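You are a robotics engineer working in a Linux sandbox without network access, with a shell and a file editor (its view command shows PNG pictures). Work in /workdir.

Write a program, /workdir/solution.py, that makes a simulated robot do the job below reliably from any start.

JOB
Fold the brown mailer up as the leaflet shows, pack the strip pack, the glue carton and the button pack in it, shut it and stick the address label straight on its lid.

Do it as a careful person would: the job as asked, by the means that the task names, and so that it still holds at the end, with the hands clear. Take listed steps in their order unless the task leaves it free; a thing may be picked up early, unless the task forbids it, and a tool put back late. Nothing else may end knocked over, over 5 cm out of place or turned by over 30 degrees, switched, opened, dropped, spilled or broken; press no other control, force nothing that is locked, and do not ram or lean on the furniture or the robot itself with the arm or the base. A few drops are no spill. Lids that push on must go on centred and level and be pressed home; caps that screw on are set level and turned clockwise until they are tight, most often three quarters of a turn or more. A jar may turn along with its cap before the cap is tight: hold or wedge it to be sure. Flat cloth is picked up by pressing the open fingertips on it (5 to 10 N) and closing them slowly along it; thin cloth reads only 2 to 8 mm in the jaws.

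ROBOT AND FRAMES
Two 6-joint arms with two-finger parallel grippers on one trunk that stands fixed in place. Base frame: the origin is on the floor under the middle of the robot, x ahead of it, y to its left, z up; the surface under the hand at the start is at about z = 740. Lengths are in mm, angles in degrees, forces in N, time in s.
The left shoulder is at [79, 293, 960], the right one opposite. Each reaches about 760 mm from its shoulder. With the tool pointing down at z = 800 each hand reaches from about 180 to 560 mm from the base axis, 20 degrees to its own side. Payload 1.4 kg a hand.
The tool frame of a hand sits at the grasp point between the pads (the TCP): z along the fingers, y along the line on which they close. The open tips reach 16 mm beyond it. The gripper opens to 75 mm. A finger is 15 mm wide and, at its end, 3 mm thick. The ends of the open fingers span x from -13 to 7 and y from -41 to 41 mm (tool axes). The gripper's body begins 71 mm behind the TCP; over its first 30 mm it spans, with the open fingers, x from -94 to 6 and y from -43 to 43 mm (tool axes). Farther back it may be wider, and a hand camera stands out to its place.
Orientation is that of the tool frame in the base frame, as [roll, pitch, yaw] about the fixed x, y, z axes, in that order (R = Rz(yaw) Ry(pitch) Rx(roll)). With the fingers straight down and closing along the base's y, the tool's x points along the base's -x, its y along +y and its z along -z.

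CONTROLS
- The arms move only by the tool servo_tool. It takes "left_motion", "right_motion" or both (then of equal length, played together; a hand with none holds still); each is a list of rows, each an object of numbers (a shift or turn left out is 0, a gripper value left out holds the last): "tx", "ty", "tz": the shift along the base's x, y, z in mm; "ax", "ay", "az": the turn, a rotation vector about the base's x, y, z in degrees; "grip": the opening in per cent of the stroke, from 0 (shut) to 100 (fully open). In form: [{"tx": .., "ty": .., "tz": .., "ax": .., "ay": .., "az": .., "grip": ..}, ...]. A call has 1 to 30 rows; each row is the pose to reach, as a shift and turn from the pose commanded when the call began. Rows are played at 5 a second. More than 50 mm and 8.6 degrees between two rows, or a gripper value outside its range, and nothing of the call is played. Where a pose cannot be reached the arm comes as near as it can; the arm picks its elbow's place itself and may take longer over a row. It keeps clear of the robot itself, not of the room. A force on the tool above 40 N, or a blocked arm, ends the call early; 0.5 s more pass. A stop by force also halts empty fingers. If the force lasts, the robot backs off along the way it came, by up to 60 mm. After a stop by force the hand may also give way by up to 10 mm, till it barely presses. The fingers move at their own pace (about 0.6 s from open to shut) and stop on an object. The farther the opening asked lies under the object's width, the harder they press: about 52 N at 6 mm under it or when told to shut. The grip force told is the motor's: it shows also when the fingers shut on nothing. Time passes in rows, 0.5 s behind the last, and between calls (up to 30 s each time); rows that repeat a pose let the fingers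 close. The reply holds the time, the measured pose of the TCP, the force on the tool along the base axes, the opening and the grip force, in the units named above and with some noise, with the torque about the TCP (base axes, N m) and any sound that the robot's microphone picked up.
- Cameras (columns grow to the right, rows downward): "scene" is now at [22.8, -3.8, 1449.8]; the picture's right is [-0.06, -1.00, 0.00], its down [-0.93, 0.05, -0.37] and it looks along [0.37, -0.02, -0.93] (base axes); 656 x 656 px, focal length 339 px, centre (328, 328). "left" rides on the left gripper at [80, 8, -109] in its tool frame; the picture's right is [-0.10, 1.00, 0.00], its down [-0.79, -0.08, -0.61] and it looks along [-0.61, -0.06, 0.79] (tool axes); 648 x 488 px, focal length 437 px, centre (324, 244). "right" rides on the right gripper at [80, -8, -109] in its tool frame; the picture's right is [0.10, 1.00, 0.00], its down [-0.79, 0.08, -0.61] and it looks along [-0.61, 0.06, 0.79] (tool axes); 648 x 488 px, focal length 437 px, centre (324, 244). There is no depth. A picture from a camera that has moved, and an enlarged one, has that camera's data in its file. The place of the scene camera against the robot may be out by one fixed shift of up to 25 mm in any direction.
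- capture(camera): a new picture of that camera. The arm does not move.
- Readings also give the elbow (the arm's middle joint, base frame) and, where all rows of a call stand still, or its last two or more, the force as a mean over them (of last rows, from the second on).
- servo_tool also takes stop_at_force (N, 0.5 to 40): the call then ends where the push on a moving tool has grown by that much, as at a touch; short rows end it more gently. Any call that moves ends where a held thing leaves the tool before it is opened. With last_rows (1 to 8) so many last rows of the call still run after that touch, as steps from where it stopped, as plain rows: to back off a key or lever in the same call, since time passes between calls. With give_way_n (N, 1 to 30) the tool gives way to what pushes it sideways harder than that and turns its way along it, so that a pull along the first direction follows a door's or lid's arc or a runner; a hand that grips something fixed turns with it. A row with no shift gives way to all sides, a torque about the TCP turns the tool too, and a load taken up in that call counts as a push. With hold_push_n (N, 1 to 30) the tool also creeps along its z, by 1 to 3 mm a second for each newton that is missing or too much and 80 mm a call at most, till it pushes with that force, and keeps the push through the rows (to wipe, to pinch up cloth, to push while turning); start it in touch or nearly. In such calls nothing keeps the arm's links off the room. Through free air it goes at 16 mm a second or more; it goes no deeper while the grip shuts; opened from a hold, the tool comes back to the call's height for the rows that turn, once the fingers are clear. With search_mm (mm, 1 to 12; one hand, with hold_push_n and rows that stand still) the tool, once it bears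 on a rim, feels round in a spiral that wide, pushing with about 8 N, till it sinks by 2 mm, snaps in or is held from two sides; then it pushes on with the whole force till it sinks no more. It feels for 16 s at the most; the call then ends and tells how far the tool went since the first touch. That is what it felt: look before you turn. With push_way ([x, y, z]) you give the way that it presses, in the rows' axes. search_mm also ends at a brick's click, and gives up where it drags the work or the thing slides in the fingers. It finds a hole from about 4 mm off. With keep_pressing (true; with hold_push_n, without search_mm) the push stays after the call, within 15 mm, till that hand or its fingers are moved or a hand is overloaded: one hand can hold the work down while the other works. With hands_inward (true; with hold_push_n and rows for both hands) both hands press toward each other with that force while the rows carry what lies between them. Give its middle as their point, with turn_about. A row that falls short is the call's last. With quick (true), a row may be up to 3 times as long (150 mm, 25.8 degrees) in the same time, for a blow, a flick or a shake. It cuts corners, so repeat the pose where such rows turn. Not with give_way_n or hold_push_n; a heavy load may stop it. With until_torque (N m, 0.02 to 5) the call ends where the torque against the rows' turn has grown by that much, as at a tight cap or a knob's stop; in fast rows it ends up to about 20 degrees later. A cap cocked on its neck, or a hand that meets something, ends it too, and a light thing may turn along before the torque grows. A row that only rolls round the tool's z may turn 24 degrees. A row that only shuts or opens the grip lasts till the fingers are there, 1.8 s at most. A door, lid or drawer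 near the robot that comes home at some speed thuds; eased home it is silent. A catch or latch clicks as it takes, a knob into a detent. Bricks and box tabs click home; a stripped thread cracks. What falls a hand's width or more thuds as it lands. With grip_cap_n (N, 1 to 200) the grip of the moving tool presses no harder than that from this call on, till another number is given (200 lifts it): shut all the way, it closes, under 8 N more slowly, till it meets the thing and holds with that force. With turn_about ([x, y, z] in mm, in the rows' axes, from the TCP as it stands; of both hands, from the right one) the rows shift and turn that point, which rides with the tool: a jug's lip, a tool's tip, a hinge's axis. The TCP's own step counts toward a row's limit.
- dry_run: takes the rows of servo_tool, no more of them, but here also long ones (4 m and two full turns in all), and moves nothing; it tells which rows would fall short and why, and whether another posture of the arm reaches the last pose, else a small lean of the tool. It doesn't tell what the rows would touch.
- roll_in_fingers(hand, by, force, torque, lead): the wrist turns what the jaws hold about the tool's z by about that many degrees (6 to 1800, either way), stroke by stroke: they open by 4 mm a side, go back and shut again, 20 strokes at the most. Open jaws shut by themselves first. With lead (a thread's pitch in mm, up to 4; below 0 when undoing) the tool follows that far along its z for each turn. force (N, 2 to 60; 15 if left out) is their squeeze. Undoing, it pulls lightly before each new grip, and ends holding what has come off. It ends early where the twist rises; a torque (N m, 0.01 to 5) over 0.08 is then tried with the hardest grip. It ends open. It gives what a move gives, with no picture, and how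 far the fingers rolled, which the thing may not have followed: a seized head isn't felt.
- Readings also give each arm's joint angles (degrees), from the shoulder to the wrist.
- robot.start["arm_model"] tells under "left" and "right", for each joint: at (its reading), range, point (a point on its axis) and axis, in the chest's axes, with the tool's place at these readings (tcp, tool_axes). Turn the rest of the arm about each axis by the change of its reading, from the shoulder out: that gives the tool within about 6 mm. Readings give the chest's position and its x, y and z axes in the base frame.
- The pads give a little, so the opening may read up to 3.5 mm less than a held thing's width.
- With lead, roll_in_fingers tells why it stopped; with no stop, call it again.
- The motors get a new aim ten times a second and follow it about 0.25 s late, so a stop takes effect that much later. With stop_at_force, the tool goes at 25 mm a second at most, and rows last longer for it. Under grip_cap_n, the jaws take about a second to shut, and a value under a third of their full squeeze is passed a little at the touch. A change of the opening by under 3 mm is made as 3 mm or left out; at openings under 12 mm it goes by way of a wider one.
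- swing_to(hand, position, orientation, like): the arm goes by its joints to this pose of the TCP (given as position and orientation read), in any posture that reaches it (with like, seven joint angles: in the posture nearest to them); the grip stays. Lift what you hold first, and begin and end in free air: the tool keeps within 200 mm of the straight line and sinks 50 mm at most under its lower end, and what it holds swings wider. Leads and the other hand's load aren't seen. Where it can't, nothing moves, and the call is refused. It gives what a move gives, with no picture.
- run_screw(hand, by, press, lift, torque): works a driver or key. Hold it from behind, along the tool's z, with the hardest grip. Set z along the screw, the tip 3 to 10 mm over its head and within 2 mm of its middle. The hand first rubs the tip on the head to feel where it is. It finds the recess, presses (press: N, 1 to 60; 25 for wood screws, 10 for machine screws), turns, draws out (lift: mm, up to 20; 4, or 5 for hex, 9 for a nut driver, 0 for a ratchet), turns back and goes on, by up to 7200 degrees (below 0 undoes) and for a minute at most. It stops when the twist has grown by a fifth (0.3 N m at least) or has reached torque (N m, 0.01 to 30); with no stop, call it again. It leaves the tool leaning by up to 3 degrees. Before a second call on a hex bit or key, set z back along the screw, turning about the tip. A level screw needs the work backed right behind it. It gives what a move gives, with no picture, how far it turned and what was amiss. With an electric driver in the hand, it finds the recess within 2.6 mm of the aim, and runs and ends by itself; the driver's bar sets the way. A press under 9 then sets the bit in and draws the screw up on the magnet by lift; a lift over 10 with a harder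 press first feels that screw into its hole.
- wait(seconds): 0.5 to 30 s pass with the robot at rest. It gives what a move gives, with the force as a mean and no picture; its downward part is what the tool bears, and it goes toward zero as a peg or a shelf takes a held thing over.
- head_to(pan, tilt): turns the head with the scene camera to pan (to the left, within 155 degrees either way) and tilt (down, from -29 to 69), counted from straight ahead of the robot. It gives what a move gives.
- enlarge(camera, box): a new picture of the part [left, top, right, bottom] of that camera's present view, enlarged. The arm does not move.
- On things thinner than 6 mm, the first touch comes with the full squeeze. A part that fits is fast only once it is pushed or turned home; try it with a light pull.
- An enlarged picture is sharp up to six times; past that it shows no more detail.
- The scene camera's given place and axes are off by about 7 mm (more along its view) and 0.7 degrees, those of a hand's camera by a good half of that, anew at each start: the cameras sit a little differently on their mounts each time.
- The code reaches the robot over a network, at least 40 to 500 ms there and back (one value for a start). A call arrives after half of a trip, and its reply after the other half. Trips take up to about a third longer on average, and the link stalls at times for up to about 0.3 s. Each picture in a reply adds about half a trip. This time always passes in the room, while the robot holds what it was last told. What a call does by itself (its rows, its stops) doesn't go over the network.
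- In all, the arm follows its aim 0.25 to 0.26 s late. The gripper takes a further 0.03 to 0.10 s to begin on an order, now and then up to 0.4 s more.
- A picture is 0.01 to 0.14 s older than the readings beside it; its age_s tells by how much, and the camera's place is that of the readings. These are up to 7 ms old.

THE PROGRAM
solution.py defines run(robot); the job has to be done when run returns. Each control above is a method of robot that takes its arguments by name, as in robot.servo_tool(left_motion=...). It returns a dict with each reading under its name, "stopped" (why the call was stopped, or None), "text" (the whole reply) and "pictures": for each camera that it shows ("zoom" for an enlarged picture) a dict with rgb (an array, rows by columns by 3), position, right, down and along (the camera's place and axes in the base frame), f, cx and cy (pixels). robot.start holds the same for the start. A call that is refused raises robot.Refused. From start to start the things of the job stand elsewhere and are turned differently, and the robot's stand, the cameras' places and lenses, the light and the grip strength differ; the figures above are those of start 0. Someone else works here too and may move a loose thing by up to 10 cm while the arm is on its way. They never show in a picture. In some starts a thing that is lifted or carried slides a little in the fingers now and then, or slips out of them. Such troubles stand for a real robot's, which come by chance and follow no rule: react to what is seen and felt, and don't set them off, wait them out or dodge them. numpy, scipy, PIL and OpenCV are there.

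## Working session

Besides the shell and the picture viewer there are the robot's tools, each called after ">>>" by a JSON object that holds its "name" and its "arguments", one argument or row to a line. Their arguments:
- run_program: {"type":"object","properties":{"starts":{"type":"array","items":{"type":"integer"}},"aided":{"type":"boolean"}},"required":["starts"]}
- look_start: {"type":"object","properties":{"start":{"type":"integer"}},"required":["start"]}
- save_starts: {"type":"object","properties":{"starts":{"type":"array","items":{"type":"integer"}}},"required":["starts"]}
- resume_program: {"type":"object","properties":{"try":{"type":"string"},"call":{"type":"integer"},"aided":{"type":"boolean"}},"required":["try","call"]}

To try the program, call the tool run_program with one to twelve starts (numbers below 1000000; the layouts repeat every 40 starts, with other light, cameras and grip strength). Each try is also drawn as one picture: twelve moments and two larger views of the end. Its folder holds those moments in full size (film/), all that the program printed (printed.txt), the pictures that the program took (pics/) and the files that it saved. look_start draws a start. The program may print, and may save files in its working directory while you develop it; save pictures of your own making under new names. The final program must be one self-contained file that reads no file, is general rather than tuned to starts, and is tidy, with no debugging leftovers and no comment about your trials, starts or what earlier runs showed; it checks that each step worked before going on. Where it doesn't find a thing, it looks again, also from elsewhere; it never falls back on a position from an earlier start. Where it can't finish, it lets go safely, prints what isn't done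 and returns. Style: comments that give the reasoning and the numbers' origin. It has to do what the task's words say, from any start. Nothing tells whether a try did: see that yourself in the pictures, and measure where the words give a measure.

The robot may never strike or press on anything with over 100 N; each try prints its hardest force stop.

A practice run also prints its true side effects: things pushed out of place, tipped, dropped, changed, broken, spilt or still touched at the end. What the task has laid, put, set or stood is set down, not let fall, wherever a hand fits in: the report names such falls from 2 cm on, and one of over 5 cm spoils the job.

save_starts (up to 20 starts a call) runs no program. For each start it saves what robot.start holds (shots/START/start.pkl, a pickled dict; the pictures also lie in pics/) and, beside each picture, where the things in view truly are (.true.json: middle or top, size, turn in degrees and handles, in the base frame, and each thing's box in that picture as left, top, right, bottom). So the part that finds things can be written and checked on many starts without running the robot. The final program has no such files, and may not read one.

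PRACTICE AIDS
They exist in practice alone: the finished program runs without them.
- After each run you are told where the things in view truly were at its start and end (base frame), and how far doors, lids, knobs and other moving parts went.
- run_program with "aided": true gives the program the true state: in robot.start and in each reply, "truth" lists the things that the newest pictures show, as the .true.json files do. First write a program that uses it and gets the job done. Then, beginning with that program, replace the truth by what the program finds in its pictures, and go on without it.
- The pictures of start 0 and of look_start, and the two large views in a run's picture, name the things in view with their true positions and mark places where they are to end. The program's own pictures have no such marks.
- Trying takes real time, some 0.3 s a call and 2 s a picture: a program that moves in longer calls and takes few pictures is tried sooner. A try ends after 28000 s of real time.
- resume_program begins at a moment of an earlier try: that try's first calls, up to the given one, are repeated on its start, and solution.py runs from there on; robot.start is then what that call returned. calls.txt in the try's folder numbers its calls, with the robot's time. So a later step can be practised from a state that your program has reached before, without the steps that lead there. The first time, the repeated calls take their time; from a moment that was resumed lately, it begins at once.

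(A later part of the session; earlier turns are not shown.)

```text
truly, at the end (base frame, mm): brown mailer middle [428.0, -43.0, 741.0], turned -80.0 degrees; strip pack middle [549.0, 326.0, 757.0], turned -98.0 degrees; brown mailer inside top [432.0, -42.0, 743.0], turned -80.0 degrees; glue carton middle [475.0, 337.0, 757.0], turned -98.0 degrees; button pack middle [401.0, 348.0, 757.0], turned -98.0 degrees; address label middle [443.0, -418.0, 815.0], turned -69.0 degrees; label feeder middle [474.0, -407.0, 777.0], turned -69.0 degrees; order picking board middle [475.0, 337.0, 744.0], turned -98.0 degrees; brown mailer right inner wall middle [466.0, -264.0, 742.0], turned to -0.1 degrees (shut 90.0, open 0.0); brown mailer right front ear middle [395.0, -166.0, 784.0], turned to 68.1 degrees (shut 90.0, open 0.0); brown mailer right wall top middle [459.0, -225.0, 742.0], turned to 0.1 degrees (shut 90.0, open 0.0); brown mailer left inner wall middle [398.0, 131.0, 830.0], turned to 9.4 degrees (shut 90.0, open 0.0); brown mailer right outer wall middle [452.0, -186.0, 741.0], turned to -0.0 degrees (shut 90.0, open 0.0); brown mailer left wall top middle [400.0, 120.0, 792.0], turned to 23.9 degrees (shut 90.0, open 0.0); brown mailer right lid wing middle [540.0, -150.0, 878.0], turned to 0.1 degrees (shut 90.0, open 0.0); brown mailer right back ear middle [490.0, -142.0, 782.0], turned to 83.6 degrees (shut 90.0, open 0.0)
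truly, parts that move: brown mailer front wall turns from 90 (shut) to 0 (open) degrees: 0 at the start, 0 to 116.9 on the way, 68.7 at the end; brown mailer left front ear turns from 90 (shut) to 0 (open) degrees: -0 at the start, -0 to 158.1 on the way, 85.2 at the end; brown mailer right front ear turns from 90 (shut) to 0 (open) degrees: -0 at the start, -1 to 159.5 on the way, 68.1 at the end; brown mailer left outer wall turns from 90 (shut) to 0 (open) degrees: 0 at the start, -2.3 to 90.4 on the way, 40.8 at the end; brown mailer right outer wall turns from 90 (shut) to 0 (open) degrees: 0 at the start, 0 to 3 on the way, -0 at the end; brown mailer left wall top turns from 90 (shut) to 0 (open) degrees: 0 at the start, -1 to 42.2 on the way, 23.9 at the end; brown mailer back wall turns from 90 (shut) to 0 (open) degrees: -0 at the start, -0 to 145 on the way, 78 at the end; brown mailer right wall top turns from 90 (shut) to 0 (open) degrees: 0 at the start, 0 to 0.3 on the way, 0.1 at the end
Rolling a side wall: an arm was stopped on its way
Rolling a side wall: the front wall is not between the fingers
Rolling a side wall: an arm was stopped on its way
Rolling a side wall: an arm was stopped on its way
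FAILED Failed('Rolling a side wall did not work') [2411, 2244, 2201, 453]
cpu 137 mem 223

start 56: the program ran to its end; ended at 1383 s after 589 calls; force stops 1, the hardest at 40 N; side effects: none; picture: runs/104_start56/film.png
truly, at the start (base frame, mm): brown mailer middle [405.0, 161.0, 741.0], turned -102.0 degrees; strip pack middle [655.0, 573.0, 757.0], turned 5.0 degrees; brown mailer inside top [408.0, 160.0, 743.0], turned -102.0 degrees; glue carton middle [662.0, 498.0, 757.0], turned 5.0 degrees; button pack middle [668.0, 424.0, 757.0], turned 5.0 degrees; brown mailer left front ear middle [334.0, 315.0, 741.0], turned to -0.0 degrees (shut 90.0, open 0.0); brown mailer right front ear middle [277.0, 51.0, 741.0], turned to -0.0 degrees (shut 90.0, open 0.0); brown mailer left wall top middle [444.0, 342.0, 741.0], turned to 0.0 degrees (shut 90.0, open 0.0); brown mailer left outer wall middle [435.0, 303.0, 741.0], turned to 0.0 degrees (shut 90.0, open 0.0); brown mailer right wall top middle [366.0, -20.0, 741.0], turned to 0.0 degrees (shut 90.0, open 0.0); brown mailer right outer wall middle [374.0, 19.0, 741.0], turned to 0.0 degrees (shut 90.0, open 0.0); brown mailer left inner wall middle [452.0, 380.0, 741.0], turned to 0.0 degrees (shut 90.0, open 0.0); brown mailer right inner wall middle [357.0, -58.0, 741.0], turned to 0.0 degrees (shut 90.0, open 0.0); brown mailer front wall middle [304.0, 183.0, 741.0], turned to 0.0 degrees (shut 90.0, open 0.0); brown mailer left back ear middle [533.0, 272.0, 741.0], turned to 0.0 degrees (shut 90.0, open 0.0); brown mailer right back ear middle [475.0, 8.0, 741.0], turned to 0.0 degrees (shut 90.0, open 0.0)
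truly, at the end (base frame, mm): brown mailer middle [422.0, 116.0, 741.0], turned -93.0 degrees; strip pack middle [655.0, 573.0, 757.0], turned 5.0 degrees; brown mailer inside top [426.0, 116.0, 743.0], turned -93.0 degrees; glue carton middle [662.0, 498.0, 757.0], turned 5.0 degrees; button pack middle [668.0, 424.0, 757.0], turned 5.0 degrees; address label middle [460.0, -272.0, 815.0], turned -77.0 degrees; brown mailer left lid wing middle [489.0, 237.0, 880.0], turned to 5.4 degrees (shut 90.0, open 0.0); brown mailer left wall top middle [428.0, 221.0, 815.0], turned to 83.8 degrees (shut 90.0, open 0.0); brown mailer left outer wall middle [428.0, 224.0, 778.0], turned to 89.7 degrees (shut 90.0, open 0.0); brown mailer left inner wall middle [427.0, 217.0, 779.0], turned to 95.6 degrees (shut 90.0, open 0.0); label feeder middle [492.0, -264.0, 777.0], turned -77.0 degrees; brown mailer tuck flap middle [479.0, 113.0, 977.0], turned to -0.0 degrees (shut 90.0, open 0.0); brown mailer front wall middle [355.0, 120.0, 778.0], turned to 90.0 degrees (shut 90.0, open 0.0); brown mailer lid middle [485.0, 112.0, 879.0], turned to 3.8 degrees (shut 90.0, open 0.0); brown mailer back wall middle [488.0, 112.0, 778.0], turned to 89.7 degrees (shut 90.0, open 0.0); order picking board middle [662.0, 498.0, 744.0], turned 5.0 degrees
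truly, parts that move: brown mailer left front ear turns from 90 (shut) to 0 (open) degrees: -0 at the start, -0.1 to 160.4 on the way, 89.6 at the end; brown mailer right front ear turns from 90 (shut) to 0 (open) degrees: -0 at the start, -0.7 to 159.6 on the way, 89.6 at the end; brown mailer left wall top turns from 90 (shut) to 0 (open) degrees: 0 at the start, -0.8 to 86.5 on the way, 83.8 at the end; brown mailer left outer wall turns from 90 (shut) to 0 (open) degrees: 0 at the start, -1.5 to 90.4 on the way, 89.7 at the end; brown mailer right wall top turns from 90 (shut) to 0 (open) degrees: 0 at the start, -0.2 to 99.6 on the way, 92.9 at the end; brown mailer right outer wall turns from 90 (shut) to 0 (open) degrees: 0 at the start, -2.3 to 90.4 on the way, 89.6 at the end; brown mailer left inner wall turns from 90 (shut) to 0 (open) degrees: 0 at the start, -0.6 to 109.8 on the way, 95.6 at the end; brown mailer right inner wall turns from 90 (shut) to 0 (open) degrees: 0 at the start, 0 to 99.2 on the way, 86.5 at the end
FAILED Failed('Rolling a side wall did not work') [2411, 2244, 2201, 453]
cpu 188 mem 248
```

```bash
cd /workdir; ls; wc -l src/*
```

```text
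an1.py
an3.py
an4.py
an5.py
an6.py
cal.py
dev
dry.py
dry1.py
ed.py
film.py
fit0.py
fit1.py
fit2.py
geo.py
holdopt.py
lay.py
lk.py
mk.sh
mont.py
off.py
over.py
packs.pkl
pics
pipe.py
plan.py
rect.py
rp.py
runs
scan.py
shots
side.py
smoke.py
smoke2.py
smoke3.py
solution.py
src
start0
t1.py
t10.py
t11.py
t12.py
t13.py
t14.py
t15.py
t16.py
t17.py
t18.py
t19.py
t2.py
t20.py
t21.py
t22.py
t23.py
t24.py
t25.py
t3.py
t30.py
t31.py
t32.py
t33.py
t34.py
t35.py
t36.py
t37.py
t38.py
t39.py
t4.py
t40.py
t41.py
t42.py
t5.py
t6.py
t7.py
t8.py
t9.py
tb.py
tl.py
tools_list.py
v
world.py
worlds.pkl
   175 src/a_geom.py
   192 src/b_arm.py
   252 src/c_rig.py
   312 src/d_see.py
   221 src/d_track.py
   504 src/e_fold.py
   245 src/f_pack.py
   260 src/h_plan.py
   136 src/k_job.py
   112 src/x_dev.py
  2409 total
```

```bash
cd /workdir; cat tl.py; cat mk.sh; cat dev/f1.py; cat src/x_dev.py
```

```text
import sys,glob
# tl.py RUN_startS [t0 t1]: summary lines, or all lines between two times
import re
L=open(glob.glob('/workdir/runs/%s/tell.txt'%sys.argv[1])[0]).read().split('\n')
if len(sys.argv)==2: print('\n'.join(l[:150] for l in L if not re.match(r'\d|   spots|   leg|  !!',l)))
else:
    t=0
    for l in L:
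        m=re.match(r'[ =!]*(\d+)',l); t=int(m[1]) if m else t
        if int(sys.argv[2])<=t<=int(sys.argv[3]): print(l[:140])
cd /workdir; cat src/[a-w]_*.py src/x_dev.py dev/$1.py > solution.py
def trial(robot):
    job=Job(robot); job.start(); job.fold(); job.pack(); job.close(); job.stick_label(); told(job,'address label'); print('ALL DONE')
TRIES=4


# ================= development hooks (not part of the final program)
import pickle, os, re
JOB=[None]; WALL0=time.time(); WALL=4500
np.set_printoptions(precision=1,suppress=True,linewidth=200)
TN={'front wall':'front','back wall':'back','lid':'lid','tuck flap':'tuck'}
for _s,_n in ((1,'left'),(-1,'right')):
    for _a,_b in (('front ear','front ear'),('back ear','back ear'),('lid wing','wing'),('outer wall','outer'),('wall top','top'),('inner wall','inner')): TN[_n+' '+_a]=(_b,_s)
def short(k): return k if isinstance(k,str) else 'LR'[k[1]<0]+''.join(w[:1 if ' ' in k[0] else 3] for w in k[0].split())
def truth_state(truth):
    d={t['name'].replace('brown mailer','').strip():t for t in truth or []}; ang={TN[k]:t['now'] for k,t in d.items() if k in TN}
    A=[];B=[]
    if '' in d: A.append((0,0)); B.append(d['']['centre'][:2])
    for k,t in d.items():
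        if k in TN and PANELS[TN[k]][0]=='floor': A.append(PANELS[TN[k]][1]); B.append(t['pivot'][:2])
    if len(A)<2: return None,ang,d
    A=np.array(A,float)@[1,1j]; B=np.array(B,float)@[1,1j]; r=np.sum((B-B.mean())*np.conj(A-A.mean())); r/=abs(r); c=B.mean()-r*A.mean()
    return flat(c.real,c.imag,np.degrees(np.angle(r))),ang,d
def tell(job,label='',side=None,off=(2,0,16)):
    if type(job.robot).__name__ in('Fake','NoneType'): return
    M,ang,d=truth_state(job.reading.get('truth')); last=job.__dict__.setdefault('told',{}); s=''
    if side: s=str(job.box[:3,:3].T@(carry(job.actual(side),off)-carry(job.pose(side),off)))
    if job.holder: s+=' F%.0f'%norm(job.reading[job.arms[job.holder[0]].name+'_force'])
    if M is not None:
        p=np.r_[M[:2,3],yaw_of(M),d.get('',{}).get('tilt',0)]
        if np.abs(p-last.get('p',1e3)).max()>1: s+=' box'+str(p); last['p']=p
    for k,a in ang.items():
        if abs(a-last.get(k,0))>1.5: s+=' %s=%.0f'%(short(k),a); last[k]=a
    TELL.append('%.0f %s %s'%(job.reading['t'],label,s))
STATES={}; BIG={}
def keep(job):
    JOB[0]=job
    if 't' in job.reading:
        st={k:v for k,v in job.__dict__.items() if k not in('robot','reading','overview','obstacles') and not callable(v)}
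        big=(job.__dict__.get('overview'),dict(job.obstacles)); key=(id(big[0]),*[id(v) for v in big[1].values()]); BIG.setdefault(key,big)
        STATES[job.reading['t']]=(pickle.dumps(st),BIG[key])
def _play(self,*a,_p=Rig.play,**k):
    "play" in self.__dict__ or keep(self)
    try: return _p(self,*a,**k)
    finally:
        "play" in self.__dict__ or keep(self)
Rig.play=_play
def _send(self,goals,_s=Rig.send,**k):
    od={s:sum(a.ordered) for s,a in self.arms.items()}
    if time.time()-WALL0>WALL and type(self.robot).__name__!='Fake': raise RuntimeError('wall time')
    try: return _s(self,goals,**k)
    finally:
        note_truth(self)
        if 'left_force' in self.reading: self.devi=[(od[s]-a.joints(self.reading)).round().astype(int).tolist() for s,a in self.arms.items()]+[np.round(self.reading[a.name+'_force']).astype(int).tolist() for a in self.arms.values()]
        for l in self.reading.get('text','').split('\n'):
            if re.search('sound|heard|click|thud|left the tool|short by|stopped|Stopped',l): TELL.append('  !! %s %s'%(self.reading['t'],l[:330 if 'short by' in l else 110]))
Rig.send=_send
def back(robot,run,t=None,cls=None):
    import glob
    S=pickle.load(open(glob.glob('/workdir/runs/%s*/states.pkl'%run)[0],'rb')); t=robot.start['t'] if type(robot).__name__!='Fake' else t or max(S)
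    k=max(x for x in S if x<t+.6); assert t-k<2.5 or type(robot).__name__=="Fake",(k,t)
    cls=cls or Job; job=cls.__new__(cls); job.__dict__.update(pickle.loads(S[k][0])); job.overview,job.obstacles=S[k][1][0],dict(S[k][1][1]); job.robot=robot; job.reading=robot.start; [setattr(a,'ordered',(a.ordered,0)) for a in job.arms.values() if not isinstance(a.ordered,tuple)]; [setattr(a,'side',s) for s,a in job.arms.items()]; job.told={}; JOB[0]=job; return job
import sys as _sys
for _c in [v for v in list(globals().values()) if isinstance(v,type) and v.__module__==__name__]:
    _c.__module__='sol'
_m=type(_sys)('sol'); _m.__dict__.update(globals()); _sys.modules['sol']=_m
def run(robot):
    import traceback
    try: trial(robot)
    except Exception as e:
        print('FAILED',repr(e),[f.lineno for f in traceback.extract_tb(e.__traceback__)][1:])
        if 'stopped' in repr(e): print(JOB[0].reading['stopped'],[l for l in JOB[0].reading['text'].split('\n') if not re.match(r'(left|right)_(pos|ori|ft|el|gr|fin)|chest|head|t:',l)])
    if JOB[0]: keep(JOB[0])
    pickle.dump(STATES,open('states.pkl','wb')); open('tell.txt','w').write('\n'.join(TELL)); print('cpu %.0f mem %d'%(time.process_time(),__import__('resource').getrusage(0).ru_maxrss/1024))
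def thing(job,name):
    for t in job.reading.get('truth') or []:
        if t['name']==name: return t
def told(job,name):
    t=thing(job,name); print('   ',name,t and (t['centre'],t['size'],t['yaw'],t.get('tilt'),t.get('foot_top_z')))
def zoom(job,point,half=45):
    if type(job.robot).__name__ in('Fake','NoneType'): return
    p=job.__dict__.get('scene') or job.robot.capture(camera='scene')['pictures']['scene']; job.scene={k:v for k,v in p.items() if k!='rgb'}
    c=np.array([p['right'],p['down'],p['along']])@(np.array(point)-p['position']); u,v=c[:2]/c[2]*p['f']+[p['cx'],p['cy']]
    job.reading=dict(job.reading,truth=job.robot.enlarge(camera='scene',box=[int(u-half),int(v-half),int(u+half),int(v+half)]).get('truth'))
LOOKS=[]; TELL=[]
def note_truth(job):
    M,ang,d=truth_state(job.reading.get('truth')); T=job.__dict__.setdefault('true',dict(M=None,angles={},when={}))
    T['angles'].update(ang); T['when'].update({k:job.reading['t'] for k in ang})
    if M is None and '' in d:
        N=flat(*d['']['centre'][:2],d['']['yaw']+90)
        if T['M'] is None or rows_needed(T['M'],N,2.5,1.2)>1: M=N
    if M is not None: T['M']=M; T['tilt']=d.get('',{}).get('tilt',0)
def dev_trouble(job): print('   ',job.reading['t'],(job.reading.get('stopped') or '')[:75],job.__dict__.get('devi'),[l[:150] for l in job.reading.get('text','').split('\n') if 'short' in l][:1])
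def _print(*a,_p=print,**k):
    TELL.append(' '.join(map(str,a))); str(a[0]).startswith(('   ','==')) or _p(*a,**k)
print=_print
def checked_look(job,*creases,_l=Watcher.look):
    if type(job.robot).__name__ in('Fake','NoneType'): return
    got=[]; rb=job.robot; pics=[]; before=(job.box,dict(job.angles)); seen=job.seen
    class R:
        def enlarge(s,**k): got.append(rb.enlarge(**k)); return got[-1]
    def picture(**k): pics.append(Eyes.picture(job,**k)); return pics[-1]
    job.robot=R(); job.picture=picture
    try: _l(job,*creases)
    finally:
        job.robot=rb; del job.picture; shot=got[-1]['pictures']['zoom']; p=pics[-1]
        job.reading=dict(job.reading,truth=got[-1].get('truth')); note_truth(job); M,ang=job.true['M'],job.true['angles']; s=''
        if M is not None:
            if not hasattr(job,'offset'): job.offset=job.box@inv(M)
            d=inv(job.offset@M)@job.box
            if rows_needed(np.eye(4),d,4,1.5)>1: s+=' OFF'+str(np.r_[d[:2,3],yaw_of(d)])
            s+=''.join(' %s:%.0f/%.0f'%(short(k),job.angles[k],a) for k,a in ang.items() if abs(a-job.angles[k])>8 and job.reading['t']-job.true['when'][k]<1 and k[0] not in('top','inner'))
        with open('looks.pks','ab') as f: pickle.dump(dict(t=job.reading['t'],creases=creases,before=before,seen=seen,locked=job.locked,box=job.box,angles=dict(job.angles),true=job.true,pose=p.pose,clear=cv2.imencode('.png',(255*p.clear).astype('u1'))[1],
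            shot=dict(shot,rgb=cv2.imencode('.jpg',shot['rgb'],[1,97])[1]),card=job.cards[None]),f)
    print('   %.0f'%job.reading['t'],np.r_[job.box[:2,3],yaw_of(job.box)].round(),' '.join('%s=%.0f'%(short(k),a) for k,a in job.angles.items() if abs(a-seen.get(k,0))>4 or k in creases),s,'mis%s'%np.round(1000*np.array(job.misfit)) if max(job.misfit)>.01 else '')
Watcher.look=checked_look
```

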